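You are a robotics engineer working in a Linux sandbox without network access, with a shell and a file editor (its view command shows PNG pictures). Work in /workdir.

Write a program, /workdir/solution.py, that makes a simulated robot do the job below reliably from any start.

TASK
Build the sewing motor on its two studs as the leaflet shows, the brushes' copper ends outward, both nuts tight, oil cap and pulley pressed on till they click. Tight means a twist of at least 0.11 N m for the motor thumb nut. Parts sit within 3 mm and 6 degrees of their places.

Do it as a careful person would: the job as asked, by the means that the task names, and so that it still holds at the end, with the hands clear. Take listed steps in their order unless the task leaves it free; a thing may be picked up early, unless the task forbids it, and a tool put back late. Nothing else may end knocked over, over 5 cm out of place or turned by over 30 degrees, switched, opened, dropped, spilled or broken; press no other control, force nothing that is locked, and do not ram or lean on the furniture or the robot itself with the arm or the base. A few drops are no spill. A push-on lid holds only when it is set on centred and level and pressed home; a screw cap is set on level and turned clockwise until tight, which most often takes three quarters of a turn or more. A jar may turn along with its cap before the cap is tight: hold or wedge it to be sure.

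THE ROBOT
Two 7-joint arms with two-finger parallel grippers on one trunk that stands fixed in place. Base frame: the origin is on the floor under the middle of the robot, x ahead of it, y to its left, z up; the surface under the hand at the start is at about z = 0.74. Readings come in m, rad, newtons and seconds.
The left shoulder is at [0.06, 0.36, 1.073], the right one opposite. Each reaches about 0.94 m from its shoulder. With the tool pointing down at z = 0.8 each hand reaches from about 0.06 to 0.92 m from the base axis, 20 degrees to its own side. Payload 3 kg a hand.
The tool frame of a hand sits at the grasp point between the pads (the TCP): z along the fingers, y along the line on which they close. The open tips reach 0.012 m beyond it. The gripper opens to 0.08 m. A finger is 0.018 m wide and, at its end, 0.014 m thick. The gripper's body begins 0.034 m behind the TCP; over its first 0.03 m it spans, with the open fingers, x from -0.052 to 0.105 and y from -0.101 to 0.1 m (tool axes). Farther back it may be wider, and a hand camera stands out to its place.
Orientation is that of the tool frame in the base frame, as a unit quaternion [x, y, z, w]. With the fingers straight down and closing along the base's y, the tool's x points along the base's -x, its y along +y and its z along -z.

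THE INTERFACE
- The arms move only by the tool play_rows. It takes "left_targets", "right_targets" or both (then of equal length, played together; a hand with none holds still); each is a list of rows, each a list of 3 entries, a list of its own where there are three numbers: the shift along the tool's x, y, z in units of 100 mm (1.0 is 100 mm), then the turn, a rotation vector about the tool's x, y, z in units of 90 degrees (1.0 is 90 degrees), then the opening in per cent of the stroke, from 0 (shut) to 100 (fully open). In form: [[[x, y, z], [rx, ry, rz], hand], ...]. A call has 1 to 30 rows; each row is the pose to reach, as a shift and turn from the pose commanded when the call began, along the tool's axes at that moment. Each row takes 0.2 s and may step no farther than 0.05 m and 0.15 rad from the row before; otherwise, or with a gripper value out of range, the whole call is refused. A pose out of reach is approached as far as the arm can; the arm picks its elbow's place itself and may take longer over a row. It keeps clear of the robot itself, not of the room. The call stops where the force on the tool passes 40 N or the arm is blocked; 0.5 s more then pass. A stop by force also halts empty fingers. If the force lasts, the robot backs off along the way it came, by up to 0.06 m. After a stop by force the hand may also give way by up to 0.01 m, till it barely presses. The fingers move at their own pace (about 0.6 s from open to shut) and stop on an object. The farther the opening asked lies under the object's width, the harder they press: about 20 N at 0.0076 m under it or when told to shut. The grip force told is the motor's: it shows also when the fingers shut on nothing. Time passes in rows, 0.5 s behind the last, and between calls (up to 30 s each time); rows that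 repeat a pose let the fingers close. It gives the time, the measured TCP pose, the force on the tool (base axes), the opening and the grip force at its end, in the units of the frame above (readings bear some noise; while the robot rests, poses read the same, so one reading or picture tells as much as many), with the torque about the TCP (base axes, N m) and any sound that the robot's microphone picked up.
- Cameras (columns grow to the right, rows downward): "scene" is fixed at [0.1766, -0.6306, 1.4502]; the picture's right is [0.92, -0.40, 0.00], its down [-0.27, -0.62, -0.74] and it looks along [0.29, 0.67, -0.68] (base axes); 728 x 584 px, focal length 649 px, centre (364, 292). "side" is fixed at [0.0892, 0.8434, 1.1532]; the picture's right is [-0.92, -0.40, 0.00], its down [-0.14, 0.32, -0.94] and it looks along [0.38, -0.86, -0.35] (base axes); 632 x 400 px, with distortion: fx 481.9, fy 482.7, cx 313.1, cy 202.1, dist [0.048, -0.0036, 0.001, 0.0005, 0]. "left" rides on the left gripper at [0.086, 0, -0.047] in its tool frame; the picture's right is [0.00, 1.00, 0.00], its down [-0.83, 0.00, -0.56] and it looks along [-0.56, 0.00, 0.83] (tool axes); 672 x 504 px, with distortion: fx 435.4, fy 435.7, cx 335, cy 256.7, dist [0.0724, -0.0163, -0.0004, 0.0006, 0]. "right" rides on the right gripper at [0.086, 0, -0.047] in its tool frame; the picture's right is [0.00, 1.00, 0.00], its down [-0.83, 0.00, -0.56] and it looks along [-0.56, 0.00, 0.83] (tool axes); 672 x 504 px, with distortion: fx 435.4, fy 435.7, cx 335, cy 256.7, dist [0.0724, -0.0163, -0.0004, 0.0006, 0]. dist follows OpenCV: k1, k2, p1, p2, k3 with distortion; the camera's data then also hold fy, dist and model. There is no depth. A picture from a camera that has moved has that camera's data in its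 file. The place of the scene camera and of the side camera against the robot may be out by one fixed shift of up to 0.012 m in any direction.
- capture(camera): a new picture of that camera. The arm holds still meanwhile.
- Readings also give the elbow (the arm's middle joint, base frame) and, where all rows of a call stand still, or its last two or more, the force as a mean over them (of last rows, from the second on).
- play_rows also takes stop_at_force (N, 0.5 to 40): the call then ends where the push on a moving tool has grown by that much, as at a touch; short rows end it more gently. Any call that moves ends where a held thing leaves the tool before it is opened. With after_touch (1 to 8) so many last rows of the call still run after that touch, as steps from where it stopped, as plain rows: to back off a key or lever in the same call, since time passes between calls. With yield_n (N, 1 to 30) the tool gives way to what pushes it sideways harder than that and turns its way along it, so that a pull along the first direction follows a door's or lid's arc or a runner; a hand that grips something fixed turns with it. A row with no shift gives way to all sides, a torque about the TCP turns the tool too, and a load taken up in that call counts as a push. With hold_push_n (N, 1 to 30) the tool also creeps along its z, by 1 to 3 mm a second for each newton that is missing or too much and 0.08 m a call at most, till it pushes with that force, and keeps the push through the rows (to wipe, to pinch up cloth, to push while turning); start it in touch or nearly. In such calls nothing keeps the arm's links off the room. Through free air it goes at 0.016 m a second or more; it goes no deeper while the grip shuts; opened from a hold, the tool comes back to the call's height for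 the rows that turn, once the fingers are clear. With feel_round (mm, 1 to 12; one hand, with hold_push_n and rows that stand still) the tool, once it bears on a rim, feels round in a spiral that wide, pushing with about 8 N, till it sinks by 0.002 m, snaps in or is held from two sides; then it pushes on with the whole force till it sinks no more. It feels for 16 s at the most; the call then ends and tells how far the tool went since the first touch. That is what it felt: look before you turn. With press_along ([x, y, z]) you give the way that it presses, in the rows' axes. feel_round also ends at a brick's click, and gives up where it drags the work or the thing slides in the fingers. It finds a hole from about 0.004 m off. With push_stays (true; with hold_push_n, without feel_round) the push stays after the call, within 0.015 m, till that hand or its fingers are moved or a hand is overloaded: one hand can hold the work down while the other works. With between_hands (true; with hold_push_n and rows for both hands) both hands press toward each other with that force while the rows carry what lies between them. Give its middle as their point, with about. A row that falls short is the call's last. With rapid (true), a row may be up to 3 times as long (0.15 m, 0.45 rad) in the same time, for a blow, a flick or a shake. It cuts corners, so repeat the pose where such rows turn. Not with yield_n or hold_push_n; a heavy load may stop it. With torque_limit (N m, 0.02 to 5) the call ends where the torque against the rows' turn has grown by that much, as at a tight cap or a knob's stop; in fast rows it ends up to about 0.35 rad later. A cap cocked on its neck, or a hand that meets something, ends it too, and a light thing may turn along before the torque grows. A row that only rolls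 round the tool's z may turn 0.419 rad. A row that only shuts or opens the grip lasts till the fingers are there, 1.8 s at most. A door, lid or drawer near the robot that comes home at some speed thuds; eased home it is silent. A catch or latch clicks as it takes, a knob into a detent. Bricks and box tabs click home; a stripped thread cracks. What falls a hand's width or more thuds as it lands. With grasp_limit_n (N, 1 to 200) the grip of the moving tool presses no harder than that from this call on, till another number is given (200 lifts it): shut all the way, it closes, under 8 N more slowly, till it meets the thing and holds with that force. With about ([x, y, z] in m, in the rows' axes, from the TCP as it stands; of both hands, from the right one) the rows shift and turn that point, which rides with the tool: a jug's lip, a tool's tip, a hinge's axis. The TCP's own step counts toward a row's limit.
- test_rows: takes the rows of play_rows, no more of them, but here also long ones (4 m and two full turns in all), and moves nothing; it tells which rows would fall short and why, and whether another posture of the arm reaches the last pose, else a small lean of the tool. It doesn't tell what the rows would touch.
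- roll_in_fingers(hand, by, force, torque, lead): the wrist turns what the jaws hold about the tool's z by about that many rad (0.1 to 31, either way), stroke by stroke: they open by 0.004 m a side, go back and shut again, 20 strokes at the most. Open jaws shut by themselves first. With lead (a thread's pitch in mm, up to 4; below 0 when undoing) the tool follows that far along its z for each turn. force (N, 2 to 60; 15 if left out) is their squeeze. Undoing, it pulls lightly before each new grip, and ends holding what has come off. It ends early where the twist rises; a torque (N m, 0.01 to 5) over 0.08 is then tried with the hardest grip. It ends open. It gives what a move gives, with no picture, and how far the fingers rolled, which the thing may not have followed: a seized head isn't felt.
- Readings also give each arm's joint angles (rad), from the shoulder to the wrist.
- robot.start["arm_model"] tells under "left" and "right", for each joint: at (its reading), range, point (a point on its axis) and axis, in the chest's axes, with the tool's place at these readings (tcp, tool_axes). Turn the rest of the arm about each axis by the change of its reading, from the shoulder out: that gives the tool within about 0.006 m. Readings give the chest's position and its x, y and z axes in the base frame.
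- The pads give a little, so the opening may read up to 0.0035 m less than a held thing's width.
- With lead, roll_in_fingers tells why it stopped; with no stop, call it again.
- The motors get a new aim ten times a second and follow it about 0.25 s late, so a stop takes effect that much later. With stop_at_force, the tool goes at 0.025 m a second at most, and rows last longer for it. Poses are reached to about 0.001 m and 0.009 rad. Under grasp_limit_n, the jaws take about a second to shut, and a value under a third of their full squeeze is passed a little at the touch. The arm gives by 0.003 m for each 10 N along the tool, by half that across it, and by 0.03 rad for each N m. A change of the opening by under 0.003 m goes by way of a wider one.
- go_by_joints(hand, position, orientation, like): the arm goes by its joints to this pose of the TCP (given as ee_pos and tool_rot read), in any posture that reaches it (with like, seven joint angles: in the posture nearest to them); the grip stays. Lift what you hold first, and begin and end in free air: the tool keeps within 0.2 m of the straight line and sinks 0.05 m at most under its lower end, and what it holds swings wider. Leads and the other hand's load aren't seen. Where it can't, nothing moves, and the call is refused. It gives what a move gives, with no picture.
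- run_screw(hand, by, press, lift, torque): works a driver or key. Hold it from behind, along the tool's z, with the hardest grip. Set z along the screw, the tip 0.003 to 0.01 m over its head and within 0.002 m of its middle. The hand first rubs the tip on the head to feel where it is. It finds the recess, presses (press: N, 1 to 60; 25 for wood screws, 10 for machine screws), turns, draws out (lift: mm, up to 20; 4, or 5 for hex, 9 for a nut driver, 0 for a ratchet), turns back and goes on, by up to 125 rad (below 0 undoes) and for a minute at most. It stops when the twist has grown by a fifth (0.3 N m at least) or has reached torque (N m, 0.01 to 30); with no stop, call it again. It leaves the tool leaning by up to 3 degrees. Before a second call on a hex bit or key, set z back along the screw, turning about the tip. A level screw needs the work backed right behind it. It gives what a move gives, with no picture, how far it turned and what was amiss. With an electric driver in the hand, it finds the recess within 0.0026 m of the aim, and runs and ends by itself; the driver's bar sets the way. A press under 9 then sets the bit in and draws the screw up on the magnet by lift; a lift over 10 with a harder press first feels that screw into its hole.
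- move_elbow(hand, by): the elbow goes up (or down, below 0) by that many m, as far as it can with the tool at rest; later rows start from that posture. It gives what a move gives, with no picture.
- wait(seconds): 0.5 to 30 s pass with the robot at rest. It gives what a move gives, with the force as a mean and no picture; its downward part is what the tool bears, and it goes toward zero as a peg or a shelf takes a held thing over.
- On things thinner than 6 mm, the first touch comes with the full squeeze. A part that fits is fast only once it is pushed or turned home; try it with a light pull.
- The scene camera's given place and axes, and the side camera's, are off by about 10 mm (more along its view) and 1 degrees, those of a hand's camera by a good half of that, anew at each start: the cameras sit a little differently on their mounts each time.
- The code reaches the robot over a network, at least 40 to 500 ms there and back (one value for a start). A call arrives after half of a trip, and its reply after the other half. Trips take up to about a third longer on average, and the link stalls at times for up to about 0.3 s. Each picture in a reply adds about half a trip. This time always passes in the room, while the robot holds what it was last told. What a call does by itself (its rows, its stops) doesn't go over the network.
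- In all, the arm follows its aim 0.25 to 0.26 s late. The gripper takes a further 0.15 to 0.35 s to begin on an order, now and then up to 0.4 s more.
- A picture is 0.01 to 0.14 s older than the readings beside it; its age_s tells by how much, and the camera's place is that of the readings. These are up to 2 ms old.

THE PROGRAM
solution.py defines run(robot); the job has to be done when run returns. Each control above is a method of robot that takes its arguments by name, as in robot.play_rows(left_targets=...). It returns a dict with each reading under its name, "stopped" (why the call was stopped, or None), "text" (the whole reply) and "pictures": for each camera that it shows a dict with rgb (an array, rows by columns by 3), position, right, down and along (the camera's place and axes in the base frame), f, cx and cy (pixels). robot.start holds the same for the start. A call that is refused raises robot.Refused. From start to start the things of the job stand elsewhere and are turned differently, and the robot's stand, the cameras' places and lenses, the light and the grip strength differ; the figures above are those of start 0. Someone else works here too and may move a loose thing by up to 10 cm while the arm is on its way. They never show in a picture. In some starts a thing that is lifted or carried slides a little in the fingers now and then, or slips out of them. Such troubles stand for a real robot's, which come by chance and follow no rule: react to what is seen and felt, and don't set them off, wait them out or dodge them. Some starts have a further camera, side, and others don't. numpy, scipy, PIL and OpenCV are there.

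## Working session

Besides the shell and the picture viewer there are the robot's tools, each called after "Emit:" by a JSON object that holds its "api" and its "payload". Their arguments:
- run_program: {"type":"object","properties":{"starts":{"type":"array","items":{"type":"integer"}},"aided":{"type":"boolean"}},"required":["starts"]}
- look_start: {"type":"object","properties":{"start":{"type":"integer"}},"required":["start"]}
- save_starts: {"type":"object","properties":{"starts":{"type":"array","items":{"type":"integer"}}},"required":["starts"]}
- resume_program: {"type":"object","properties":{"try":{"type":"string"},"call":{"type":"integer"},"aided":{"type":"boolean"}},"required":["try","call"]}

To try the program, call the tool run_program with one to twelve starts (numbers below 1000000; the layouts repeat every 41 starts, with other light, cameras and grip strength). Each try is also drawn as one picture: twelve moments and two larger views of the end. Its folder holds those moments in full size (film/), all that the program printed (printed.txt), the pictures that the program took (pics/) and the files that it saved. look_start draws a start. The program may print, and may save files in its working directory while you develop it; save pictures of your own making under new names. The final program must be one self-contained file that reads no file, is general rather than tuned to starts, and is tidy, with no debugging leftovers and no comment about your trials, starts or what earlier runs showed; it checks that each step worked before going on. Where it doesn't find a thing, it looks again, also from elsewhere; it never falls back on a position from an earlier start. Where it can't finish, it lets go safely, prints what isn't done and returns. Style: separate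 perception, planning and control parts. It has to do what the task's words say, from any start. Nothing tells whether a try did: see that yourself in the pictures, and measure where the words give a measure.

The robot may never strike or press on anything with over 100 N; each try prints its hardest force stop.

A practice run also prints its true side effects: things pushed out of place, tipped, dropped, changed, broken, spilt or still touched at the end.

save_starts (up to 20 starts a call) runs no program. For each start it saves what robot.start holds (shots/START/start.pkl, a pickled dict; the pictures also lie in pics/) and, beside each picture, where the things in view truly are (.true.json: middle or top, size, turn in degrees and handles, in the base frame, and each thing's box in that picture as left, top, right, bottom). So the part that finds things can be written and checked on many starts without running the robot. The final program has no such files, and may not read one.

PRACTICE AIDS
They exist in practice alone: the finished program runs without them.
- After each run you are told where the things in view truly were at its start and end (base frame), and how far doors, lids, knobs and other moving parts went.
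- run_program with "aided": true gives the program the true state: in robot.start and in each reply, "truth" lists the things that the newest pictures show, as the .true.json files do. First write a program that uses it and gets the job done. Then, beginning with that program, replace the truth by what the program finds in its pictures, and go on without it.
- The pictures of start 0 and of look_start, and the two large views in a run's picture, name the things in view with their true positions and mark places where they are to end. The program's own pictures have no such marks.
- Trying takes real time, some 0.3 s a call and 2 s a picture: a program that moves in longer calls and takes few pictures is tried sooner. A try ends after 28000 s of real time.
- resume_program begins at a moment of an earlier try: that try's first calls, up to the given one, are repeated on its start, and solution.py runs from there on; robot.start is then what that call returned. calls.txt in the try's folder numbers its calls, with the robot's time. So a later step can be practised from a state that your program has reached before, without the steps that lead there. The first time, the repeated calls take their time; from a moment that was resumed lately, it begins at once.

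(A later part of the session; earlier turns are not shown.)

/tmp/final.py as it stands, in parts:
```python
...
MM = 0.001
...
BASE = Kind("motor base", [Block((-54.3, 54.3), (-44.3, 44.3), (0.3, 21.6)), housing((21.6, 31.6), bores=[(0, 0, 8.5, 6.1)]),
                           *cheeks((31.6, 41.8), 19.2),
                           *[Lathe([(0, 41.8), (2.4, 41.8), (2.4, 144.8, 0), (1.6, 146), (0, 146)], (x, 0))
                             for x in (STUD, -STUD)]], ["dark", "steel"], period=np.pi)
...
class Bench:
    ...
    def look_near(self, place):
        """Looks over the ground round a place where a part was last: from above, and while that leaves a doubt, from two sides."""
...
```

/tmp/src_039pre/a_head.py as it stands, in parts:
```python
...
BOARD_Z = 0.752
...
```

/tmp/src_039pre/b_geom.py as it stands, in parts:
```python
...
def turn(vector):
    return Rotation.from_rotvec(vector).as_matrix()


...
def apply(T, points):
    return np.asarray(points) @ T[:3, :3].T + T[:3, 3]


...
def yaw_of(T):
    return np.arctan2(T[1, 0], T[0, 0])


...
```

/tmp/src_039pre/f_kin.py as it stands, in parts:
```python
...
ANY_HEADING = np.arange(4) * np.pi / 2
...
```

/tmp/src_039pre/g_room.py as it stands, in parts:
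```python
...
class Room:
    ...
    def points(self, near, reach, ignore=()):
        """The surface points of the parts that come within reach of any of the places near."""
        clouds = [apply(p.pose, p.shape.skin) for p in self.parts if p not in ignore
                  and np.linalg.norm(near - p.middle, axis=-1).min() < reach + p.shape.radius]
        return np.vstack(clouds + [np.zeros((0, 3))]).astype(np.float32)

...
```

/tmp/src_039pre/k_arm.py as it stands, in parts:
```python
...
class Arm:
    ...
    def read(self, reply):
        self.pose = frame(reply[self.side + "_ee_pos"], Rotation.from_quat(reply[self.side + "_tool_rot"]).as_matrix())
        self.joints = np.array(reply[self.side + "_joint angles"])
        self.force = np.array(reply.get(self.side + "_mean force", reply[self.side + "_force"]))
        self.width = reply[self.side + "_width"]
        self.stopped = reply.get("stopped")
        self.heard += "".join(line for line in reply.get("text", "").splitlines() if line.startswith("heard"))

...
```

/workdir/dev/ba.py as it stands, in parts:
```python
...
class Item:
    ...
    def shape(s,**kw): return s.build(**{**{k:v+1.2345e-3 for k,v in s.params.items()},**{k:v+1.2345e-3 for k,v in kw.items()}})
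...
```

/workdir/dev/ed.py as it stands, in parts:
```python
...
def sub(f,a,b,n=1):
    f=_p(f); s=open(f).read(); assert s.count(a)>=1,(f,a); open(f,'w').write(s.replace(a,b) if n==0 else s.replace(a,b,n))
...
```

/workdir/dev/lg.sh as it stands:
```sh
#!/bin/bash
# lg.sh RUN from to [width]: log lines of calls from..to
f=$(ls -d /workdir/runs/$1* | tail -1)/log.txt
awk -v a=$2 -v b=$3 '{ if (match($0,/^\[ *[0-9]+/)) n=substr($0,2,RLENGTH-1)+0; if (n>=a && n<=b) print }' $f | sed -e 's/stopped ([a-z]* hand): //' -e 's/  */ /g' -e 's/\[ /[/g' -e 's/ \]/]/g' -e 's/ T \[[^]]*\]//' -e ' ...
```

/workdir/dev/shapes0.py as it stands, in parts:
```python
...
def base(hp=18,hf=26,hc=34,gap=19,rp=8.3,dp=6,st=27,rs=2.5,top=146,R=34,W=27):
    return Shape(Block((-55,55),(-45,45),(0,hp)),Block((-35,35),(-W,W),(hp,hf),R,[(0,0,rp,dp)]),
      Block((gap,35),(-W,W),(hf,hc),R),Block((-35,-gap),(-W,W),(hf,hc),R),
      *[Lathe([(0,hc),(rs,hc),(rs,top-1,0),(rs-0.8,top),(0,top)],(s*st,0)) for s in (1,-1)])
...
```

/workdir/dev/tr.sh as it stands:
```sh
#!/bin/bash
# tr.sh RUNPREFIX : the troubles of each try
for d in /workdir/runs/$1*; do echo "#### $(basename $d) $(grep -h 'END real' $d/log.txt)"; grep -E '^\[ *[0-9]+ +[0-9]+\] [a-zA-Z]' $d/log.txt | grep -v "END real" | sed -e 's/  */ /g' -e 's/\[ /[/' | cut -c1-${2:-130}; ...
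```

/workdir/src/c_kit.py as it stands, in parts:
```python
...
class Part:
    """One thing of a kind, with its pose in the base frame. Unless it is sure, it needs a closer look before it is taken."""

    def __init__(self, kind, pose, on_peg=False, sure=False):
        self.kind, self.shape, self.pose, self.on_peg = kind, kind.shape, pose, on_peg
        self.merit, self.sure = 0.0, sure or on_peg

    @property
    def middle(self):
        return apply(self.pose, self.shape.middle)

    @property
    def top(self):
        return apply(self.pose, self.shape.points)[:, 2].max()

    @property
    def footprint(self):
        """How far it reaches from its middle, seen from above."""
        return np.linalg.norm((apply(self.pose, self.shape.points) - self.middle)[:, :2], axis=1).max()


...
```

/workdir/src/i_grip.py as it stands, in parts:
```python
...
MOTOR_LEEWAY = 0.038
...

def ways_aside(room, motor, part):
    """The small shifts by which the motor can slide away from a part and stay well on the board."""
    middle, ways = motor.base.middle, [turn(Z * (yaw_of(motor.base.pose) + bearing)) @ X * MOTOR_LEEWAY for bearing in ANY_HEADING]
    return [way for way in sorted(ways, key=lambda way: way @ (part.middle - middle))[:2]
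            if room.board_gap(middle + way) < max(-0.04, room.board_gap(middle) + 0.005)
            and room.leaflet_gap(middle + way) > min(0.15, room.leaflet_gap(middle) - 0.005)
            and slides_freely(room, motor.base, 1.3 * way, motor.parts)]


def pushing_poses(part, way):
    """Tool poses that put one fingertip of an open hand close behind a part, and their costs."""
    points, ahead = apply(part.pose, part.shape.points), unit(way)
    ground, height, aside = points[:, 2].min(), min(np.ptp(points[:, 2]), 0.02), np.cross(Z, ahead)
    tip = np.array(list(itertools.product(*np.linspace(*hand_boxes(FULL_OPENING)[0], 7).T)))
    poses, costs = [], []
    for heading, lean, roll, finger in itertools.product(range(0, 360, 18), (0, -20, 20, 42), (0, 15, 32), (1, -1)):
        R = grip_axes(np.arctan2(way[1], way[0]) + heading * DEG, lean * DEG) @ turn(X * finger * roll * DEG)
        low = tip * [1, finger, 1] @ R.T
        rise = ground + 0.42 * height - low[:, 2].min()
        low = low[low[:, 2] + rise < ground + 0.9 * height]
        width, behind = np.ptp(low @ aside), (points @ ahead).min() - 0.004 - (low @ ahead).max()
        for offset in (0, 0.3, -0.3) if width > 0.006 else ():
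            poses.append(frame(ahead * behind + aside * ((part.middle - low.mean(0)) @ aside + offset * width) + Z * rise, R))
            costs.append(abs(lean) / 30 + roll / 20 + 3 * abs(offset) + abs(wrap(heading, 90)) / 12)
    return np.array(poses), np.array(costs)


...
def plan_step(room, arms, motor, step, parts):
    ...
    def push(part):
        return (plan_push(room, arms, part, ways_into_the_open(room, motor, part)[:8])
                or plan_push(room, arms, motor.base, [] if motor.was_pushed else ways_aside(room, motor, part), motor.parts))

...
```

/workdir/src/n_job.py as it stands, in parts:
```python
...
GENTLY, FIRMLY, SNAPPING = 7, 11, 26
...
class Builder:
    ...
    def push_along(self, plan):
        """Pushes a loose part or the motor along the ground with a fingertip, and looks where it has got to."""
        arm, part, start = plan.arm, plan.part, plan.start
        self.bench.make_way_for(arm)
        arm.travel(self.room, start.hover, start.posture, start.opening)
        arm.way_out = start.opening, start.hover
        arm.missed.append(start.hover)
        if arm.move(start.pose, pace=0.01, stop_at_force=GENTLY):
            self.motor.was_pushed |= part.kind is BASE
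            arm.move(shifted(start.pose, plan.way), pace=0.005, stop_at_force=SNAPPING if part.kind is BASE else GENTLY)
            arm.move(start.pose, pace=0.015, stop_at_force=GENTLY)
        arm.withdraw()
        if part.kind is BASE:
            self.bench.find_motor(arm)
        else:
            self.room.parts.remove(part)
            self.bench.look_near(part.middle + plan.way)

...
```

```bash
cd /workdir; export OMP_NUM_THREADS=1 OPENBLAS_NUM_THREADS=1; python - <<'E'
exec(open('/workdir/dev/ed.py').read())
f='src/i_grip.py'
sub(f,'''    """The small shifts by which the motor can slide away from a part and stay well on the board."""
    middle, ways = motor.base.middle, [turn(Z * (yaw_of(motor.base.pose) + bearing)) @ X * MOTOR_LEEWAY for bearing in ANY_HEADING]
''','''    """The shifts by which the motor can slide away from a part beside it and stay well on the board; it is shifted but once."""
    middle, ways = motor.base.middle, [turn(Z * (yaw_of(motor.base.pose) + bearing)) @ X * MOTOR_LEEWAY for bearing in ANY_HEADING]
    if motor.was_pushed or part.bottom > BOARD_Z + 0.015 or np.linalg.norm((part.middle - middle)[:2]) > 0.1 + part.footprint:
        return []
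''')
sub(f,'[] if motor.was_pushed else ways_aside(room, motor, part)','ways_aside(room, motor, part)')
sub(f,'''    ground, height, aside = points[:, 2].min(), min(np.ptp(points[:, 2]), 0.02), np.cross(Z, ahead)''','''    ground, height, aside = part.bottom, min(part.top - part.bottom, 0.02), np.cross(Z, ahead)''')
sub('src/c_kit.py','''    @property
    def footprint(self):''','''    @property
    def bottom(self):
        return apply(self.pose, self.shape.points)[:, 2].min()

    @property
    def footprint(self):''')
E
bash dev/build.sh dev; grep -n -E "^ *72[4-9]|^ *73[0-1]" runs/038_start248/calls.txt | cut -c1-100; bash dev/lg.sh 038_start248 728 731; echo "038_start248 730" > dev/resume.txt
```

```text
3054 solution.py
724:724 999.4 s play_rows
725:725 1000.6 s wait
726:726 1000.8 s capture
727:727 1001.8 s play_rows
728:728 1005.3 s go_by_joints
729:729 1006.6 s play_rows
730:730 1007.8 s wait
731:731 1008.0 s capture
[730 1002] seated stud sleeve at [528.4 60.2 130.] tilt 2 yaw 94 m0.53 truth-[0.6 0.8 0.] tilt0 off [-0. 0. 0.]
[730 1002] == second sleeve real 1171
[730 1002] second sleeve: no way to take the stud sleeve
[730 1002] > look_near
```

Emit:
{"api": "resume_program", "payload": {"try": "038_start248", "call": 727, "aided": true}}

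```text
start 248: the program ran to its end; ended at 1737 s after 388 calls; force stops 0; side effects: none; picture: runs/039_start248/film.png
truly, at the start (base frame, m): lower end shield middle [0.53, 0.034, 0.825], turned -87.0 degrees; bearing bush middle [0.242, -0.029, 0.747], turned 160.0 degrees; felt oil wick middle [0.33, 0.176, 0.761], turned -90.0 degrees; bearing bush middle [0.332, -0.044, 0.759], turned 73.0 degrees; felt oil wick middle [0.33, -0.196, 0.761], turned -90.0 degrees; brush plate middle [0.334, 0.037, 0.76], turned 54.0 degrees; carbon brush middle [0.404, 0.105, 0.758], turned 34.0 degrees; carbon brush middle [0.441, 0.061, 0.758], turned 46.0 degrees; field stack middle [0.545, 0.274, 0.776], turned 18.0 degrees; armature middle [0.384, 0.225, 0.769], turned -111.0 degrees; cooling fan middle [0.41, -0.135, 0.762], turned -90.0 degrees; thrust washer middle [0.41, -0.205, 0.763], turned -90.0 degrees; upper end shield middle [0.595, -0.343, 0.76], turned 85.0 degrees; stud sleeve middle [0.33, -0.26, 0.761], turned -90.0 degrees; stud sleeve middle [0.33, -0.32, 0.761], turned -90.0 degrees; oil cap middle [0.329, -0.393, 0.757], turned 8.0 degrees
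truly, at the end (base frame, m): lower end shield middle [0.529, 0.065, 0.825], turned -88.0 degrees; bearing bush middle [0.529, 0.065, 0.784], turned 117.0 degrees; felt oil wick middle [0.529, 0.064, 0.88], turned -120.0 degrees; bearing bush middle [0.529, 0.064, 0.877], turned 57.0 degrees; felt oil wick middle [0.529, 0.065, 0.787], turned 18.0 degrees; brush plate middle [0.529, 0.064, 0.802], turned 92.0 degrees; carbon brush middle [0.513, 0.064, 0.803], turned 92.0 degrees; carbon brush middle [0.547, 0.065, 0.803], turned -88.0 degrees; field stack middle [0.529, 0.064, 0.834], turned -88.0 degrees; armature middle [0.529, 0.065, 0.84], turned 85.0 degrees; cooling fan middle [0.529, 0.065, 0.861], turned -86.0 degrees; thrust washer middle [0.529, 0.065, 0.868], turned -74.0 degrees; upper end shield middle [0.529, 0.064, 0.864], turned 92.0 degrees; stud sleeve middle [0.528, 0.091, 0.882], turned 152.0 degrees; stud sleeve middle [0.53, 0.038, 0.882], turned -136.0 degrees; oil cap middle [0.529, 0.064, 0.882], turned -110.0 degrees
[1118 1737] The motor is built.
```

```bash
cd /workdir; bash dev/lg.sh 039_start248 730 800 150 | head -50
```

```text
[730 0] == second sleeve real 896
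[730 0] PUSH left motor base at [530.2 33.8 73.2] tilt 0 yaw 94 m0.00 by [-2.4 37.9 0.] lean 20 roll 0 c2.7
[737 1026] > find_motor
[741 1030] == second sleeve real 942
[741 1030] PUSH right stud sleeve at [586.2 -13.2 -6.2] tilt 90 yaw -15 m0.45 truth-[-58.2 100.2 136.2] tilt0 by [-0. -70. 0.] lean 0 roll 0 c3.1
[747 1054] > look_near
[751 1058] refresh 1 views: missing ['stud sleeve'] new []
[756 1067] resight None moved 
[756 1067] refresh 2 views: missing ['stud sleeve'] new []
[759 1072] resight None moved 
[759 1072] refresh 3 views: missing ['stud sleeve'] new []
[759 1072] > examine_look_alikes
[759 1072] > look_everywhere
[784 1104] resight None moved 
[784 1104] resight None moved 
[784 1104] resight None moved 
[784 1104] resight None moved 
[784 1104] resight None moved 
[784 1104] resight None moved 
[784 1104] refresh 8 views: missing [] new ['stud sleeve at [388.5 255.7 5.8] tilt 90 yaw 150 m0.58 truth-[0.5 0.3 0.2] tilt90']
[784 1104] == second sleeve real 1014
[784 1104] > examine stud sleeve at [388.5 255.7 5.8] tilt 90 yaw 150 m0.58 truth-[0.5 0.3 0.2] tilt90 []
[790 1116] identify 2 stud sleeve at [388.8 255.7 5.8] tilt 90 yaw -35 m0.47 truth-[0.2 0.3 0.2] tilt90 moved [0.3 -0. -0.]
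[790 1116] plan left stud sleeve lean 15 head 148 c1.7 open+14 PUT lean 15 tilt 90 at [339.5 45.4]
[794 1121] resight stud sleeve at [389.3 255.4 5.8] tilt 90 yaw -33 m0.48 truth-[-0.3 0.6 0.2] tilt90 moved [0.5 -0.3 -0.]
[800 1128] gripped w10.8 in hand [4.6 -0.1 10.6] vs [4.4 0.4 11.2] m0.36 grip 41.6 truth-[-0.1 -0. 0.5] tilt90
```

```bash
cd /workdir; export OMP_NUM_THREADS=1 OPENBLAS_NUM_THREADS=1; python - <<'E'
exec(open('/workdir/dev/ed.py').read())
sub('src/i_grip.py','rise = ground + 0.42 * height - low[:, 2].min()','rise = ground + min(0.42 * height, 2.5 * MM) - low[:, 2].min()')
f='src/n_job.py'
sub(f,'''pace=0.005, stop_at_force=SNAPPING if part.kind is BASE else GENTLY)''','''pace=0.0025, stop_at_force=SNAPPING if part.kind is BASE else 3)''')
sub(f,'''            self.room.parts.remove(part)
            self.bench.look_near(part.middle + plan.way)''','''            self.room.parts.remove(part)
        self.bench.look_near(part.middle + plan.way)''')
E
bash dev/build.sh dev;  cat src/*.py >/tmp/final.py; python dev/names.py /tmp/final.py; timeout 200 python dev/mock1.py 46 | tail -3; python dev/lk.py 039_start248 741 751
```

```text
3054 solution.py
undefined []
unused ['run']
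attrs set, never read set()
plan_shift unused {'down'}
edges unused {'eye'}
first sleeve: the fingers didn't get round the stud sleeve
The motor is built.
46 calls 625 15s
```

View /tmp/m.png

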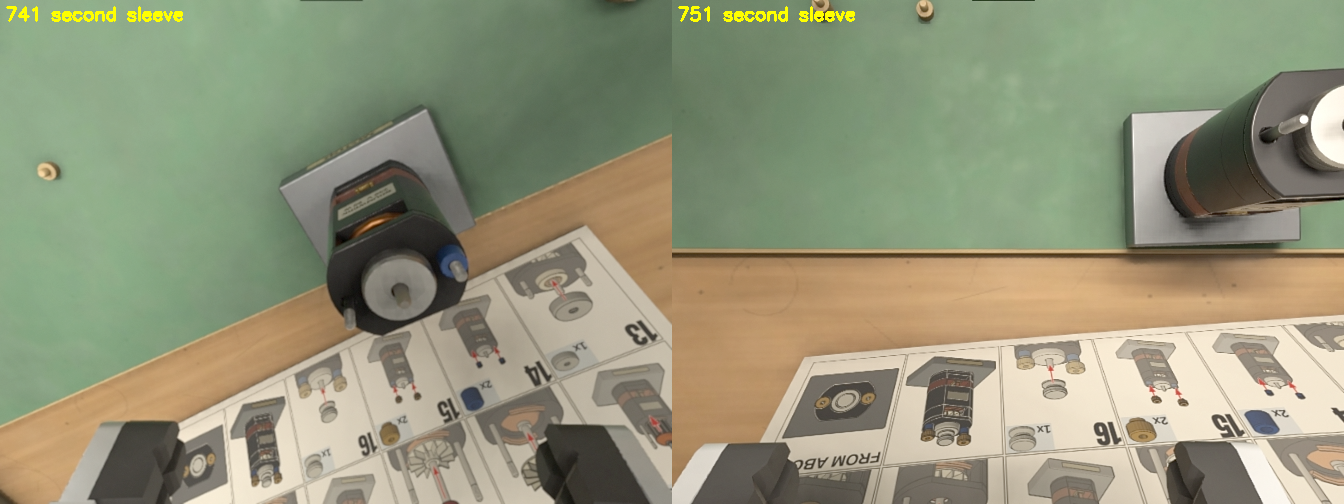

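Emit:
{"api": "run_program", "payload": {"starts": [295,296,297,301,303,306,311,312,313,314,316,317], "aided": true}}

```text
start 295: the program ran to its end; ended at 423 s after 305 calls; force stops 1, the hardest at 40 N; side effects: mo brush is still touched; picture: runs/040_start295/film.png
truly, at the start (base frame, m): lower end shield middle [0.498, 0.084, 0.825], turned -100.0 degrees; bearing bush middle [0.379, 0.068, 0.759], turned -15.0 degrees; felt oil wick middle [0.38, 0.226, 0.761], turned -90.0 degrees; bearing bush middle [0.423, -0.008, 0.759], turned 34.0 degrees; felt oil wick middle [0.38, -0.146, 0.761], turned -90.0 degrees; brush plate middle [0.346, -0.04, 0.76], turned -81.0 degrees; carbon brush middle [0.304, 0.395, 0.746], turned 28.0 degrees; carbon brush middle [0.455, 0.357, 0.758], turned -156.0 degrees; field stack middle [0.448, 0.279, 0.776], turned 0.0 degrees; armature middle [0.48, 0.405, 0.769], turned -93.0 degrees; cooling fan middle [0.46, -0.085, 0.762], turned -90.0 degrees; thrust washer middle [0.46, -0.155, 0.763], turned -90.0 degrees; upper end shield middle [0.583, -0.069, 0.764], turned 90.0 degrees; stud sleeve middle [0.38, -0.21, 0.761], turned -90.0 degrees; stud sleeve middle [0.38, -0.27, 0.761], turned -90.0 degrees; oil cap middle [0.324, -0.241, 0.757], turned -129.0 degrees
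truly, at the end (base frame, m): lower end shield middle [0.498, 0.084, 0.825], turned -100.0 degrees; bearing bush middle [0.498, 0.084, 0.784], turned 66.0 degrees; felt oil wick middle [0.498, 0.084, 0.787], turned 154.0 degrees; bearing bush middle [0.423, -0.008, 0.759], turned 34.0 degrees; felt oil wick middle [0.531, -0.174, 0.755], turned -91.0 degrees; brush plate middle [0.498, 0.083, 0.802], turned -100.0 degrees; carbon brush middle [0.304, 0.395, 0.798], turned 27.0 degrees; carbon brush middle [0.481, 0.087, 0.803], turned 80.0 degrees; field stack middle [0.448, 0.279, 0.776], turned 0.0 degrees; armature middle [0.48, 0.405, 0.769], turned -93.0 degrees; cooling fan middle [0.46, -0.085, 0.762], turned -90.0 degrees; thrust washer middle [0.46, -0.155, 0.763], turned -90.0 degrees; upper end shield middle [0.583, -0.069, 0.764], turned 90.0 degrees; stud sleeve middle [0.38, -0.21, 0.761], turned -90.0 degrees; stud sleeve middle [0.38, -0.27, 0.761], turned -90.0 degrees; oil cap middle [0.324, -0.241, 0.757], turned -128.0 degrees
[ 301  422] Not done: the second brush isn't fitted; the field stack isn't fitted; the armature isn't fitted; the fan isn't fitted; the thrust washer

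start 296: the program ran to its end; ended at 1395 s after 888 calls; force stops 1, the hardest at 40 N; side effects: none; picture: runs/040_start296/film.png
truly, at the start (base frame, m): lower end shield middle [0.383, 0.051, 0.825], turned -70.0 degrees; bearing bush middle [0.297, 0.021, 0.747], turned 147.0 degrees; felt oil wick middle [0.38, 0.226, 0.761], turned -90.0 degrees; bearing bush middle [0.58, -0.332, 0.759], turned -126.0 degrees; felt oil wick middle [0.38, -0.146, 0.761], turned -90.0 degrees; brush plate middle [0.534, -0.09, 0.76], turned 98.0 degrees; carbon brush middle [0.347, 0.21, 0.758], turned 32.0 degrees; carbon brush middle [0.303, 0.205, 0.746], turned -31.0 degrees; field stack middle [0.437, 0.356, 0.776], turned -89.0 degrees; armature middle [0.36, 0.338, 0.769], turned 179.0 degrees; cooling fan middle [0.46, -0.085, 0.762], turned -90.0 degrees; thrust washer middle [0.46, -0.155, 0.763], turned -90.0 degrees; upper end shield middle [0.586, 0.028, 0.764], turned 72.0 degrees; stud sleeve middle [0.38, -0.21, 0.761], turned -90.0 degrees; stud sleeve middle [0.38, -0.27, 0.761], turned -90.0 degrees; oil cap middle [0.457, -0.322, 0.757], turned 180.0 degrees
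truly, at the end (base frame, m): lower end shield middle [0.387, 0.048, 0.825], turned -69.0 degrees; brush plate middle [0.387, 0.048, 0.802], turned 111.0 degrees; carbon brush middle [0.403, 0.055, 0.803], turned -69.0 degrees; field stack middle [0.387, 0.048, 0.834], turned -69.0 degrees; cooling fan middle [0.389, 0.048, 0.861], turned -84.0 degrees; upper end shield middle [0.387, 0.048, 0.864], turned 111.0 degrees; stud sleeve middle [0.397, 0.024, 0.882], turned -53.0 degrees; stud sleeve middle [0.378, 0.073, 0.882], turned -55.0 degrees; oil cap middle [0.387, 0.048, 0.882], turned -128.0 degrees; motor thumb nut middle [0.397, 0.024, 0.894], turned 92.0 degrees; motor thumb nut middle [0.378, 0.073, 0.894], turned -147.0 degrees; belt pulley middle [0.388, 0.048, 0.897], turned 12.0 degrees; folded blue shorts middle [0.42, -0.672, 0.763], turned -90.0 degrees; folded red t-shirt middle [0.415, 0.75, 0.771], turned -89.0 degrees; folded blue shorts middle [0.406, -0.68, 0.747], turned -91.0 degrees; folded red t-shirt middle [0.425, 0.755, 0.75], turned -91.0 degrees
[ 884 1394] The motor is built.

start 297: the program ran to its end; ended at 1656 s after 904 calls; force stops 0; side effects: none; picture: runs/040_start297/film.png
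truly, at the start (base frame, m): lower end shield middle [0.496, 0.091, 0.825], turned -7.0 degrees; bearing bush middle [0.296, 0.281, 0.747], turned -9.0 degrees; felt oil wick middle [0.38, 0.226, 0.761], turned -90.0 degrees; bearing bush middle [0.293, 0.138, 0.747], turned -88.0 degrees; felt oil wick middle [0.38, -0.146, 0.761], turned -90.0 degrees; brush plate middle [0.381, 0.036, 0.76], turned 129.0 degrees; carbon brush middle [0.511, 0.368, 0.758], turned 61.0 degrees; carbon brush middle [0.604, 0.108, 0.758], turned -119.0 degrees; field stack middle [0.423, 0.425, 0.776], turned -7.0 degrees; armature middle [0.441, 0.228, 0.769], turned -14.0 degrees; cooling fan middle [0.46, -0.085, 0.762], turned -90.0 degrees; thrust washer middle [0.46, -0.155, 0.763], turned -90.0 degrees; upper end shield middle [0.557, -0.171, 0.764], turned 165.0 degrees; stud sleeve middle [0.38, -0.21, 0.761], turned -90.0 degrees; stud sleeve middle [0.38, -0.27, 0.761], turned -90.0 degrees; oil cap middle [0.296, -0.042, 0.745], turned 85.0 degrees
truly, at the end (base frame, m): lower end shield middle [0.497, 0.091, 0.825], turned -6.0 degrees; brush plate middle [0.498, 0.092, 0.802], turned 174.0 degrees; field stack middle [0.498, 0.091, 0.834], turned -6.0 degrees; cooling fan middle [0.498, 0.091, 0.861], turned -66.0 degrees; upper end shield middle [0.498, 0.091, 0.864], turned 174.0 degrees; stud sleeve middle [0.524, 0.089, 0.882], turned -69.0 degrees; stud sleeve middle [0.471, 0.094, 0.882], turned -54.0 degrees; oil cap middle [0.498, 0.091, 0.882], turned 95.0 degrees; motor thumb nut middle [0.524, 0.089, 0.894], turned -30.0 degrees; motor thumb nut middle [0.471, 0.094, 0.894], turned 37.0 degrees; belt pulley middle [0.497, 0.092, 0.897], turned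 -42.0 degrees; folded blue shorts middle [0.42, -0.672, 0.763], turned -90.0 degrees; folded red t-shirt middle [0.415, 0.75, 0.771], turned -89.0 degrees; folded blue shorts middle [0.406, -0.68, 0.747], turned -91.0 degrees; folded red t-shirt middle [0.425, 0.755, 0.75], turned -91.0 degrees
[ 900 1653] The motor is built.

start 301: the program ran to its end; ended at 1452 s after 996 calls; force stops 0; side effects: none; picture: runs/040_start301/film.png
truly, at the start (base frame, m): lower end shield middle [0.5, 0.028, 0.825], turned -28.0 degrees; bearing bush middle [0.324, 0.258, 0.759], turned 117.0 degrees; felt oil wick middle [0.33, 0.176, 0.761], turned -90.0 degrees; bearing bush middle [0.518, -0.326, 0.759], turned -4.0 degrees; felt oil wick middle [0.33, -0.196, 0.761], turned -90.0 degrees; brush plate middle [0.553, 0.264, 0.76], turned -48.0 degrees; carbon brush middle [0.434, 0.288, 0.758], turned 57.0 degrees; carbon brush middle [0.373, 0.304, 0.758], turned -142.0 degrees; field stack middle [0.403, 0.225, 0.776], turned -81.0 degrees; armature middle [0.272, 0.053, 0.769], turned -61.0 degrees; cooling fan middle [0.41, -0.135, 0.762], turned -90.0 degrees; thrust washer middle [0.41, -0.205, 0.763], turned -90.0 degrees; upper end shield middle [0.545, -0.255, 0.764], turned -88.0 degrees; stud sleeve middle [0.33, -0.26, 0.761], turned -90.0 degrees; stud sleeve middle [0.33, -0.32, 0.761], turned -90.0 degrees; oil cap middle [0.327, -0.069, 0.757], turned 134.0 degrees
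truly, at the end (base frame, m): lower end shield middle [0.516, 0.019, 0.825], turned -18.0 degrees; brush plate middle [0.516, 0.018, 0.802], turned -18.0 degrees; field stack middle [0.517, 0.018, 0.834], turned -18.0 degrees; cooling fan middle [0.516, 0.018, 0.861], turned -139.0 degrees; upper end shield middle [0.517, 0.018, 0.864], turned -18.0 degrees; stud sleeve middle [0.541, 0.011, 0.882], turned -52.0 degrees; stud sleeve middle [0.491, 0.027, 0.882], turned -36.0 degrees; oil cap middle [0.516, 0.017, 0.882], turned 146.0 degrees; motor thumb nut middle [0.541, 0.01, 0.894], turned 177.0 degrees; motor thumb nut middle [0.491, 0.027, 0.894], turned -17.0 degrees; belt pulley middle [0.516, 0.018, 0.897], turned -3.0 degrees; folded red t-shirt middle [0.365, 0.7, 0.771], turned -89.0 degrees; folded blue shorts middle [0.37, -0.722, 0.763], turned -90.0 degrees; folded red t-shirt middle [0.375, 0.705, 0.75], turned -91.0 degrees; folded blue shorts middle [0.356, -0.73, 0.747], turned -91.0 degrees
[ 992 1451] The motor is built.

start 303: the program ran to its end; ended at 1455 s after 912 calls; force stops 0; side effects: none; picture: runs/040_start303/film.png
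truly, at the start (base frame, m): lower end shield middle [0.412, 0.077, 0.825], turned 98.0 degrees; bearing bush middle [0.433, -0.054, 0.759], turned 162.0 degrees; felt oil wick middle [0.33, 0.176, 0.761], turned -90.0 degrees; bearing bush middle [0.374, -0.046, 0.759], turned -140.0 degrees; felt oil wick middle [0.33, -0.196, 0.761], turned -90.0 degrees; brush plate middle [0.439, 0.333, 0.76], turned -176.0 degrees; carbon brush middle [0.342, 0.073, 0.758], turned 177.0 degrees; carbon brush middle [0.55, 0.289, 0.758], turned 176.0 degrees; field stack middle [0.535, -0.035, 0.776], turned 42.0 degrees; armature middle [0.281, 0.315, 0.769], turned 125.0 degrees; cooling fan middle [0.41, -0.135, 0.762], turned -90.0 degrees; thrust washer middle [0.41, -0.205, 0.763], turned -90.0 degrees; upper end shield middle [0.309, -0.08, 0.764], turned -176.0 degrees; stud sleeve middle [0.33, -0.26, 0.761], turned -90.0 degrees; stud sleeve middle [0.33, -0.32, 0.761], turned -90.0 degrees; oil cap middle [0.451, -0.34, 0.757], turned 95.0 degrees
truly, at the end (base frame, m): lower end shield middle [0.411, 0.08, 0.825], turned 96.0 degrees; brush plate middle [0.411, 0.081, 0.802], turned 96.0 degrees; field stack middle [0.412, 0.08, 0.834], turned 96.0 degrees; upper end shield middle [0.412, 0.08, 0.864], turned 96.0 degrees; stud sleeve middle [0.415, 0.054, 0.882], turned -60.0 degrees; stud sleeve middle [0.409, 0.106, 0.882], turned -59.0 degrees; oil cap middle [0.412, 0.08, 0.882], turned 41.0 degrees; motor thumb nut middle [0.414, 0.054, 0.894], turned 56.0 degrees; motor thumb nut middle [0.408, 0.107, 0.894], turned -166.0 degrees; belt pulley middle [0.412, 0.08, 0.897], turned 33.0 degrees; folded red t-shirt middle [0.365, 0.7, 0.771], turned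 -89.0 degrees; folded blue shorts middle [0.37, -0.722, 0.763], turned -90.0 degrees; folded red t-shirt middle [0.375, 0.705, 0.75], turned -91.0 degrees; folded blue shorts middle [0.356, -0.73, 0.747], turned -91.0 degrees
[ 908 1454] The motor is built.

start 306: the program ran to its end; ended at 1743 s after 1076 calls; force stops 0; side effects: none; picture: runs/040_start306/film.png
truly, at the start (base frame, m): lower end shield middle [0.387, 0.068, 0.825], turned 70.0 degrees; bearing bush middle [0.289, -0.053, 0.759], turned -101.0 degrees; felt oil wick middle [0.33, 0.226, 0.761], turned -90.0 degrees; bearing bush middle [0.531, 0.141, 0.759], turned -101.0 degrees; felt oil wick middle [0.33, -0.146, 0.761], turned -90.0 degrees; brush plate middle [0.441, 0.232, 0.76], turned -100.0 degrees; carbon brush middle [0.382, 0.179, 0.758], turned -158.0 degrees; carbon brush middle [0.249, 0.161, 0.743], turned 46.0 degrees; field stack middle [0.49, 0.389, 0.776], turned -7.0 degrees; armature middle [0.352, 0.375, 0.769], turned 63.0 degrees; cooling fan middle [0.41, -0.085, 0.762], turned -90.0 degrees; thrust washer middle [0.41, -0.155, 0.763], turned -90.0 degrees; upper end shield middle [0.578, -0.275, 0.764], turned -136.0 degrees; stud sleeve middle [0.33, -0.21, 0.761], turned -90.0 degrees; stud sleeve middle [0.33, -0.27, 0.761], turned -90.0 degrees; oil cap middle [0.468, -0.157, 0.757], turned 75.0 degrees
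truly, at the end (base frame, m): lower end shield middle [0.388, 0.068, 0.825], turned 71.0 degrees; brush plate middle [0.387, 0.067, 0.802], turned -109.0 degrees; field stack middle [0.387, 0.067, 0.834], turned -109.0 degrees; cooling fan middle [0.388, 0.067, 0.861], turned -80.0 degrees; upper end shield middle [0.387, 0.067, 0.864], turned -109.0 degrees; stud sleeve middle [0.396, 0.093, 0.882], turned -51.0 degrees; stud sleeve middle [0.379, 0.043, 0.882], turned -62.0 degrees; oil cap middle [0.388, 0.067, 0.882], turned -35.0 degrees; motor thumb nut middle [0.379, 0.043, 0.894], turned 154.0 degrees; motor thumb nut middle [0.396, 0.093, 0.894], turned -168.0 degrees; belt pulley middle [0.388, 0.068, 0.897], turned -129.0 degrees; folded blue shorts middle [0.37, -0.672, 0.763], turned -90.0 degrees; folded red t-shirt middle [0.365, 0.75, 0.771], turned -89.0 degrees; folded blue shorts middle [0.356, -0.681, 0.747], turned -91.0 degrees
[1072 1741] The motor is built.

start 311: the program ran to its end; ended at 1488 s after 942 calls; force stops 1, the hardest at 40 N; side effects: none; picture: runs/040_start311/film.png
truly, at the start (base frame, m): lower end shield middle [0.399, -0.034, 0.825], turned 164.0 degrees; bearing bush middle [0.329, 0.076, 0.759], turned -144.0 degrees; felt oil wick middle [0.38, 0.126, 0.761], turned -90.0 degrees; bearing bush middle [0.594, -0.226, 0.759], turned 64.0 degrees; felt oil wick middle [0.38, -0.246, 0.761], turned -90.0 degrees; brush plate middle [0.546, 0.084, 0.76], turned -142.0 degrees; carbon brush middle [0.443, 0.241, 0.758], turned 174.0 degrees; carbon brush middle [0.373, 0.304, 0.758], turned 99.0 degrees; field stack middle [0.588, 0.206, 0.776], turned 21.0 degrees; armature middle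 [0.392, 0.069, 0.769], turned 134.0 degrees; cooling fan middle [0.46, -0.185, 0.762], turned -90.0 degrees; thrust washer middle [0.46, -0.255, 0.763], turned -90.0 degrees; upper end shield middle [0.462, -0.323, 0.764], turned 7.0 degrees; stud sleeve middle [0.38, -0.31, 0.761], turned -90.0 degrees; stud sleeve middle [0.38, -0.37, 0.761], turned -90.0 degrees; oil cap middle [0.394, -0.131, 0.757], turned -26.0 degrees
truly, at the end (base frame, m): lower end shield middle [0.4, -0.033, 0.825], turned 165.0 degrees; brush plate middle [0.4, -0.033, 0.802], turned 165.0 degrees; field stack middle [0.4, -0.033, 0.834], turned -15.0 degrees; cooling fan middle [0.4, -0.033, 0.861], turned -73.0 degrees; upper end shield middle [0.4, -0.033, 0.864], turned -15.0 degrees; stud sleeve middle [0.425, -0.04, 0.882], turned -74.0 degrees; stud sleeve middle [0.374, -0.027, 0.882], turned -77.0 degrees; oil cap middle [0.4, -0.033, 0.882], turned 35.0 degrees; motor thumb nut middle [0.425, -0.04, 0.894], turned -103.0 degrees; motor thumb nut middle [0.374, -0.026, 0.894], turned 3.0 degrees; belt pulley middle [0.4, -0.034, 0.897], turned -93.0 degrees; folded red t-shirt middle [0.415, 0.65, 0.771], turned -89.0 degrees; folded blue shorts middle [0.42, -0.772, 0.763], turned -90.0 degrees; folded red t-shirt middle [0.425, 0.655, 0.75], turned -91.0 degrees; folded blue shorts middle [0.406, -0.78, 0.747], turned -91.0 degrees
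[ 938 1486] The motor is built.

start 312: the program ran to its end; ended at 1930 s after 1082 calls; force stops 0; side effects: none; picture: runs/040_start312/film.png
truly, at the start (base frame, m): lower end shield middle [0.633, 0.037, 0.825], turned -93.0 degrees; bearing bush middle [0.458, 0.281, 0.759], turned -9.0 degrees; felt oil wick middle [0.43, 0.176, 0.761], turned -90.0 degrees; bearing bush middle [0.471, -0.084, 0.759], turned 123.0 degrees; felt oil wick middle [0.43, -0.196, 0.761], turned -90.0 degrees; brush plate middle [0.519, -0.007, 0.76], turned -111.0 degrees; carbon brush middle [0.387, 0.072, 0.758], turned -156.0 degrees; carbon brush middle [0.395, 0.117, 0.758], turned -130.0 degrees; field stack middle [0.552, 0.347, 0.776], turned -2.0 degrees; armature middle [0.444, 0.016, 0.769], turned -148.0 degrees; cooling fan middle [0.51, -0.135, 0.762], turned -90.0 degrees; thrust washer middle [0.51, -0.205, 0.763], turned -90.0 degrees; upper end shield middle [0.589, -0.197, 0.764], turned -24.0 degrees; stud sleeve middle [0.43, -0.26, 0.761], turned -90.0 degrees; stud sleeve middle [0.43, -0.32, 0.761], turned -90.0 degrees; oil cap middle [0.553, -0.398, 0.757], turned 84.0 degrees
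truly, at the end (base frame, m): lower end shield middle [0.631, 0.044, 0.825], turned -90.0 degrees; brush plate middle [0.632, 0.044, 0.802], turned -90.0 degrees; field stack middle [0.632, 0.044, 0.834], turned -90.0 degrees; upper end shield middle [0.632, 0.044, 0.864], turned -90.0 degrees; stud sleeve middle [0.631, 0.018, 0.882], turned -69.0 degrees; stud sleeve middle [0.631, 0.07, 0.882], turned -16.0 degrees; oil cap middle [0.632, 0.044, 0.882], turned 53.0 degrees; motor thumb nut middle [0.631, 0.07, 0.894], turned -3.0 degrees; motor thumb nut middle [0.631, 0.017, 0.894], turned 92.0 degrees; belt pulley middle [0.632, 0.044, 0.897], turned -162.0 degrees; folded red t-shirt middle [0.465, 0.7, 0.771], turned -89.0 degrees; folded blue shorts middle [0.47, -0.722, 0.763], turned -90.0 degrees; folded red t-shirt middle [0.475, 0.704, 0.75], turned -91.0 degrees; folded blue shorts middle [0.456, -0.731, 0.747], turned -91.0 degrees
[1078 1927] Not done: the lower wick doesn't seem to be home; the brush plate doesn't seem to be home

start 313: the program ran to its end; ended at 1568 s after 1068 calls; force stops 0; side effects: none; picture: runs/040_start313/film.png
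truly, at the start (base frame, m): lower end shield middle [0.502, 0.142, 0.825], turned 89.0 degrees; bearing bush middle [0.378, 0.228, 0.759], turned -88.0 degrees; felt oil wick middle [0.43, 0.326, 0.761], turned -90.0 degrees; bearing bush middle [0.511, -0.122, 0.759], turned -31.0 degrees; felt oil wick middle [0.43, -0.046, 0.761], turned -90.0 degrees; brush plate middle [0.574, 0.291, 0.76], turned 28.0 degrees; carbon brush middle [0.504, 0.366, 0.758], turned -46.0 degrees; carbon brush middle [0.546, 0.449, 0.758], turned -107.0 degrees; field stack middle [0.375, 0.098, 0.776], turned -134.0 degrees; armature middle [0.438, 0.504, 0.769], turned -155.0 degrees; cooling fan middle [0.51, 0.015, 0.762], turned -90.0 degrees; thrust washer middle [0.51, -0.055, 0.763], turned -90.0 degrees; upper end shield middle [0.619, 0.116, 0.764], turned -28.0 degrees; stud sleeve middle [0.43, -0.11, 0.761], turned -90.0 degrees; stud sleeve middle [0.43, -0.17, 0.761], turned -90.0 degrees; oil cap middle [0.36, -0.126, 0.752], turned -88.0 degrees
truly, at the end (base frame, m): lower end shield middle [0.503, 0.143, 0.825], turned 90.0 degrees; brush plate middle [0.503, 0.143, 0.802], turned 90.0 degrees; field stack middle [0.504, 0.143, 0.834], turned -90.0 degrees; upper end shield middle [0.503, 0.143, 0.864], turned -90.0 degrees; stud sleeve middle [0.503, 0.169, 0.882], turned 42.0 degrees; oil cap middle [0.503, 0.143, 0.882], turned 167.0 degrees; motor thumb nut middle [0.503, 0.116, 0.894], turned 122.0 degrees; motor thumb nut middle [0.504, 0.169, 0.894], turned -72.0 degrees; belt pulley middle [0.503, 0.143, 0.897], turned 78.0 degrees; folded blue shorts middle [0.47, -0.572, 0.763], turned -90.0 degrees; folded blue shorts middle [0.456, -0.581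, 0.747], turned -91.0 degrees; folded red t-shirt middle [0.465, 0.85, 0.771], turned -89.0 degrees; folded red t-shirt middle [0.475, 0.854, 0.75], turned -91.0 degrees
[1064 1567] The motor is built.

start 314: the program ran to its end; ended at 1525 s after 903 calls; force stops 1, the hardest at 40 N; side effects: none; picture: runs/040_start314/film.png
truly, at the start (base frame, m): lower end shield middle [0.536, 0.129, 0.825], turned 20.0 degrees; bearing bush middle [0.565, 0.299, 0.759], turned 121.0 degrees; felt oil wick middle [0.38, 0.326, 0.761], turned -90.0 degrees; bearing bush middle [0.583, 0.253, 0.759], turned 146.0 degrees; felt oil wick middle [0.38, -0.046, 0.761], turned -90.0 degrees; brush plate middle [0.45, 0.29, 0.76], turned -114.0 degrees; carbon brush middle [0.589, 0.337, 0.758], turned 59.0 degrees; carbon brush middle [0.556, 0.389, 0.758], turned 80.0 degrees; field stack middle [0.4, 0.157, 0.776], turned 126.0 degrees; armature middle [0.338, 0.46, 0.769], turned 12.0 degrees; cooling fan middle [0.46, 0.015, 0.762], turned -90.0 degrees; thrust washer middle [0.46, -0.055, 0.763], turned -90.0 degrees; upper end shield middle [0.552, -0.18, 0.764], turned -178.0 degrees; stud sleeve middle [0.38, -0.11, 0.761], turned -90.0 degrees; stud sleeve middle [0.38, -0.17, 0.761], turned -90.0 degrees; oil cap middle [0.376, -0.215, 0.757], turned 1.0 degrees
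truly, at the end (base frame, m): lower end shield middle [0.537, 0.131, 0.825], turned 22.0 degrees; felt oil wick middle [0.537, 0.131, 0.787], turned -110.0 degrees; brush plate middle [0.537, 0.131, 0.802], turned -157.0 degrees; field stack middle [0.536, 0.131, 0.834], turned -157.0 degrees; armature middle [0.537, 0.131, 0.84], turned -51.0 degrees; cooling fan middle [0.538, 0.131, 0.861], turned -80.0 degrees; upper end shield middle [0.537, 0.131, 0.864], turned -157.0 degrees; stud sleeve middle [0.513, 0.121, 0.882], turned -55.0 degrees; stud sleeve middle [0.561, 0.141, 0.882], turned -51.0 degrees; oil cap middle [0.537, 0.131, 0.882], turned -6.0 degrees; motor thumb nut middle [0.561, 0.141, 0.894], turned -4.0 degrees; motor thumb nut middle [0.513, 0.121, 0.894], turned -81.0 degrees; belt pulley middle [0.537, 0.131, 0.897], turned 174.0 degrees; folded blue shorts middle [0.42, -0.572, 0.763], turned -90.0 degrees; folded blue shorts middle [0.406, -0.581, 0.747], turned -91.0 degrees; folded red t-shirt middle [0.415, 0.85, 0.771], turned -89.0 degrees
[ 899 1523] The motor is built.

start 316: the program ran to its end; ended at 1635 s after 888 calls; force stops 0; side effects: none; picture: runs/040_start316/film.png
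truly, at the start (base frame, m): lower end shield middle [0.437, 0.224, 0.825], turned -102.0 degrees; bearing bush middle [0.366, 0.389, 0.759], turned -47.0 degrees; felt oil wick middle [0.33, 0.326, 0.761], turned -90.0 degrees; bearing bush middle [0.532, 0.182, 0.759], turned 53.0 degrees; felt oil wick middle [0.33, -0.046, 0.761], turned -90.0 degrees; brush plate middle [0.312, 0.125, 0.76], turned -169.0 degrees; carbon brush middle [0.5, 0.334, 0.758], turned -23.0 degrees; carbon brush middle [0.511, 0.307, 0.758], turned -114.0 degrees; field stack middle [0.561, 0.416, 0.776], turned 39.0 degrees; armature middle [0.283, 0.237, 0.769], turned 109.0 degrees; cooling fan middle [0.41, 0.015, 0.762], turned -90.0 degrees; thrust washer middle [0.41, -0.055, 0.763], turned -90.0 degrees; upper end shield middle [0.528, -0.019, 0.764], turned -69.0 degrees; stud sleeve middle [0.33, -0.11, 0.761], turned -90.0 degrees; stud sleeve middle [0.33, -0.17, 0.761], turned -90.0 degrees; oil cap middle [0.265, -0.035, 0.755], turned -83.0 degrees
truly, at the end (base frame, m): lower end shield middle [0.437, 0.224, 0.825], turned -103.0 degrees; brush plate middle [0.437, 0.223, 0.802], turned -103.0 degrees; carbon brush middle [0.42, 0.227, 0.803], turned 77.0 degrees; field stack middle [0.437, 0.223, 0.834], turned 77.0 degrees; cooling fan middle [0.437, 0.223, 0.861], turned -43.0 degrees; upper end shield middle [0.437, 0.223, 0.864], turned -103.0 degrees; stud sleeve middle [0.443, 0.249, 0.882], turned -59.0 degrees; stud sleeve middle [0.432, 0.198, 0.882], turned -38.0 degrees; oil cap middle [0.437, 0.223, 0.882], turned -5.0 degrees; motor thumb nut middle [0.443, 0.249, 0.894], turned 73.0 degrees; motor thumb nut middle [0.431, 0.198, 0.894], turned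 74.0 degrees; belt pulley middle [0.437, 0.223, 0.897], turned 35.0 degrees; folded blue shorts middle [0.37, -0.572, 0.763], turned -90.0 degrees; folded blue shorts middle [0.356, -0.58, 0.747], turned -91.0 degrees; folded red t-shirt middle [0.365, 0.85, 0.771], turned -89.0 degrees; folded red t-shirt middle [0.375, 0.855, 0.75], turned -91.0 degrees
[ 884 1632] The motor is built.

start 317: the program ran to its end; ended at 1230 s after 826 calls; force stops 0; side effects: none; picture: runs/040_start317/film.png
truly, at the start (base frame, m): lower end shield middle [0.56, 0.019, 0.825], turned -16.0 degrees; bearing bush middle [0.464, 0.12, 0.759], turned -171.0 degrees; felt oil wick middle [0.38, 0.326, 0.761], turned -90.0 degrees; bearing bush middle [0.434, -0.123, 0.759], turned 38.0 degrees; felt oil wick middle [0.38, -0.046, 0.761], turned -90.0 degrees; brush plate middle [0.45, 0.497, 0.76], turned 64.0 degrees; carbon brush middle [0.499, 0.238, 0.758], turned -89.0 degrees; carbon brush middle [0.567, 0.434, 0.758], turned -68.0 degrees; field stack middle [0.528, 0.313, 0.776], turned 77.0 degrees; armature middle [0.527, 0.169, 0.769], turned -16.0 degrees; cooling fan middle [0.46, 0.015, 0.762], turned -90.0 degrees; thrust washer middle [0.46, -0.055, 0.763], turned -90.0 degrees; upper end shield middle [0.396, 0.198, 0.764], turned -15.0 degrees; stud sleeve middle [0.38, -0.11, 0.761], turned -90.0 degrees; stud sleeve middle [0.38, -0.17, 0.761], turned -90.0 degrees; oil cap middle [0.602, -0.145, 0.757], turned -27.0 degrees
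truly, at the end (base frame, m): lower end shield middle [0.56, 0.019, 0.825], turned -17.0 degrees; brush plate middle [0.561, 0.02, 0.802], turned -17.0 degrees; carbon brush middle [0.566, 0.036, 0.803], turned -17.0 degrees; field stack middle [0.561, 0.02, 0.834], turned -17.0 degrees; armature middle [0.561, 0.019, 0.84], turned -83.0 degrees; cooling fan middle [0.561, 0.02, 0.861], turned -84.0 degrees; upper end shield middle [0.561, 0.02, 0.864], turned -17.0 degrees; stud sleeve middle [0.586, 0.012, 0.882], turned -64.0 degrees; stud sleeve middle [0.535, 0.027, 0.882], turned -60.0 degrees; oil cap middle [0.561, 0.019, 0.882], turned -74.0 degrees; motor thumb nut middle [0.586, 0.012, 0.894], turned 58.0 degrees; motor thumb nut middle [0.535, 0.027, 0.894], turned -6.0 degrees; belt pulley middle [0.561, 0.019, 0.897], turned -94.0 degrees; folded blue shorts middle [0.42, -0.572, 0.763], turned -90.0 degrees; folded blue shorts middle [0.406, -0.58, 0.747], turned -91.0 degrees; folded red t-shirt middle [0.415, 0.85, 0.771], turned -89.0 degrees
[ 822 1229] The motor is built.
```

```bash
cd /workdir; bash dev/tr.sh 040 120 | grep -v REFUSED
```

```text
#### 040_start295 [ 301  422] END real 400 cpu 28
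[126 183] lower wick: the lower wick has slid in the fingers
[285 408] second brush: the right arm didn't get there (out of reach)
[287 409] second brush: the right arm didn't get there (out of reach)
[289 411] second brush: the right arm didn't get there (out of reach)
[291 413] second brush: the right arm didn't get there (out of reach)
[293 415] second brush: the right arm didn't get there (out of reach)
[295 417] second brush: the right arm didn't get there (out of reach)
[297 419] the right arm didn't get there (out of reach)
[299 420] the right arm didn't get there (out of reach)
[301 422] the right arm didn't get there (out of reach)
[301 422] Not done: the second brush isn't fitted; the field stack isn't fitted; the armature isn't fitted; the fan isn'
#### 040_start296 [ 884 1394] END real 2155 cpu 57
[884 1394] The motor is built.
#### 040_start297 [ 900 1653] END real 2353 cpu 53
[82 157] lower bush: the fingers didn't get round the bearing bush
[195 338] brush plate: the brush plate slipped out
[219 379] brush plate: the brush plate slipped out
[900 1653] The motor is built.
#### 040_start301 [ 992 1451] END real 2615 cpu 60
[140 185] lower wick: the lower wick has slid in the fingers
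[431 556] fan: the fan has slid in the fingers
[901 1279] second nut: the fingers lost the second nut
[992 1451] The motor is built.
#### 040_start303 [ 908 1454] END real 2219 cpu 51
[908 1454] The motor is built.
#### 040_start306 [1072 1741] END real 2523 cpu 70
[202 317] first brush: the fingers didn't get round the carbon brush
[221 344] first brush: the fingers didn't get round the carbon brush
[316 486] second brush: the fingers didn't get round the carbon brush
[337 521] second brush: the fingers didn't get round the carbon brush
[1072 1741] The motor is built.
#### 040_start311 [ 938 1486] END real 2320 cpu 55
[254 358] first brush: the first brush has slid in the fingers
[598 836] oil cap: the fingers didn't get round the oil cap
[938 1486] The motor is built.
#### 040_start312 [1078 1927] END real 3335 cpu 61
[1078 1927] Not done: the lower wick doesn't seem to be home; the brush plate doesn't seem to be home
#### 040_start313 [1064 1567] END real 2333 cpu 63
[88 135] lower bush: the fingers didn't get round the bearing bush
[301 405] second brush: the second brush can't be lined up
[393 531] armature: the armature slipped out
[602 795] upper wick: the oil wick slipped out
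[633 837] upper wick: the upper wick has slid in the fingers
[737 968] first sleeve: the first sleeve has slid in the fingers
[739 972] first sleeve: the stud sleeve slipped out
[785 1029] second sleeve: the fingers didn't get round the stud sleeve
[1064 1567] The motor is built.
#### 040_start314 [ 899 1523] END real 2601 cpu 48
[899 1523] The motor is built.
#### 040_start316 [ 884 1632] END real 2749 cpu 56
[475 769] upper bush: the grip on the bearing bush is 0.2 mm wide
[884 1632] The motor is built.
#### 040_start317 [ 822 1229] END real 1940 cpu 47
[822 1229] The motor is built.
```

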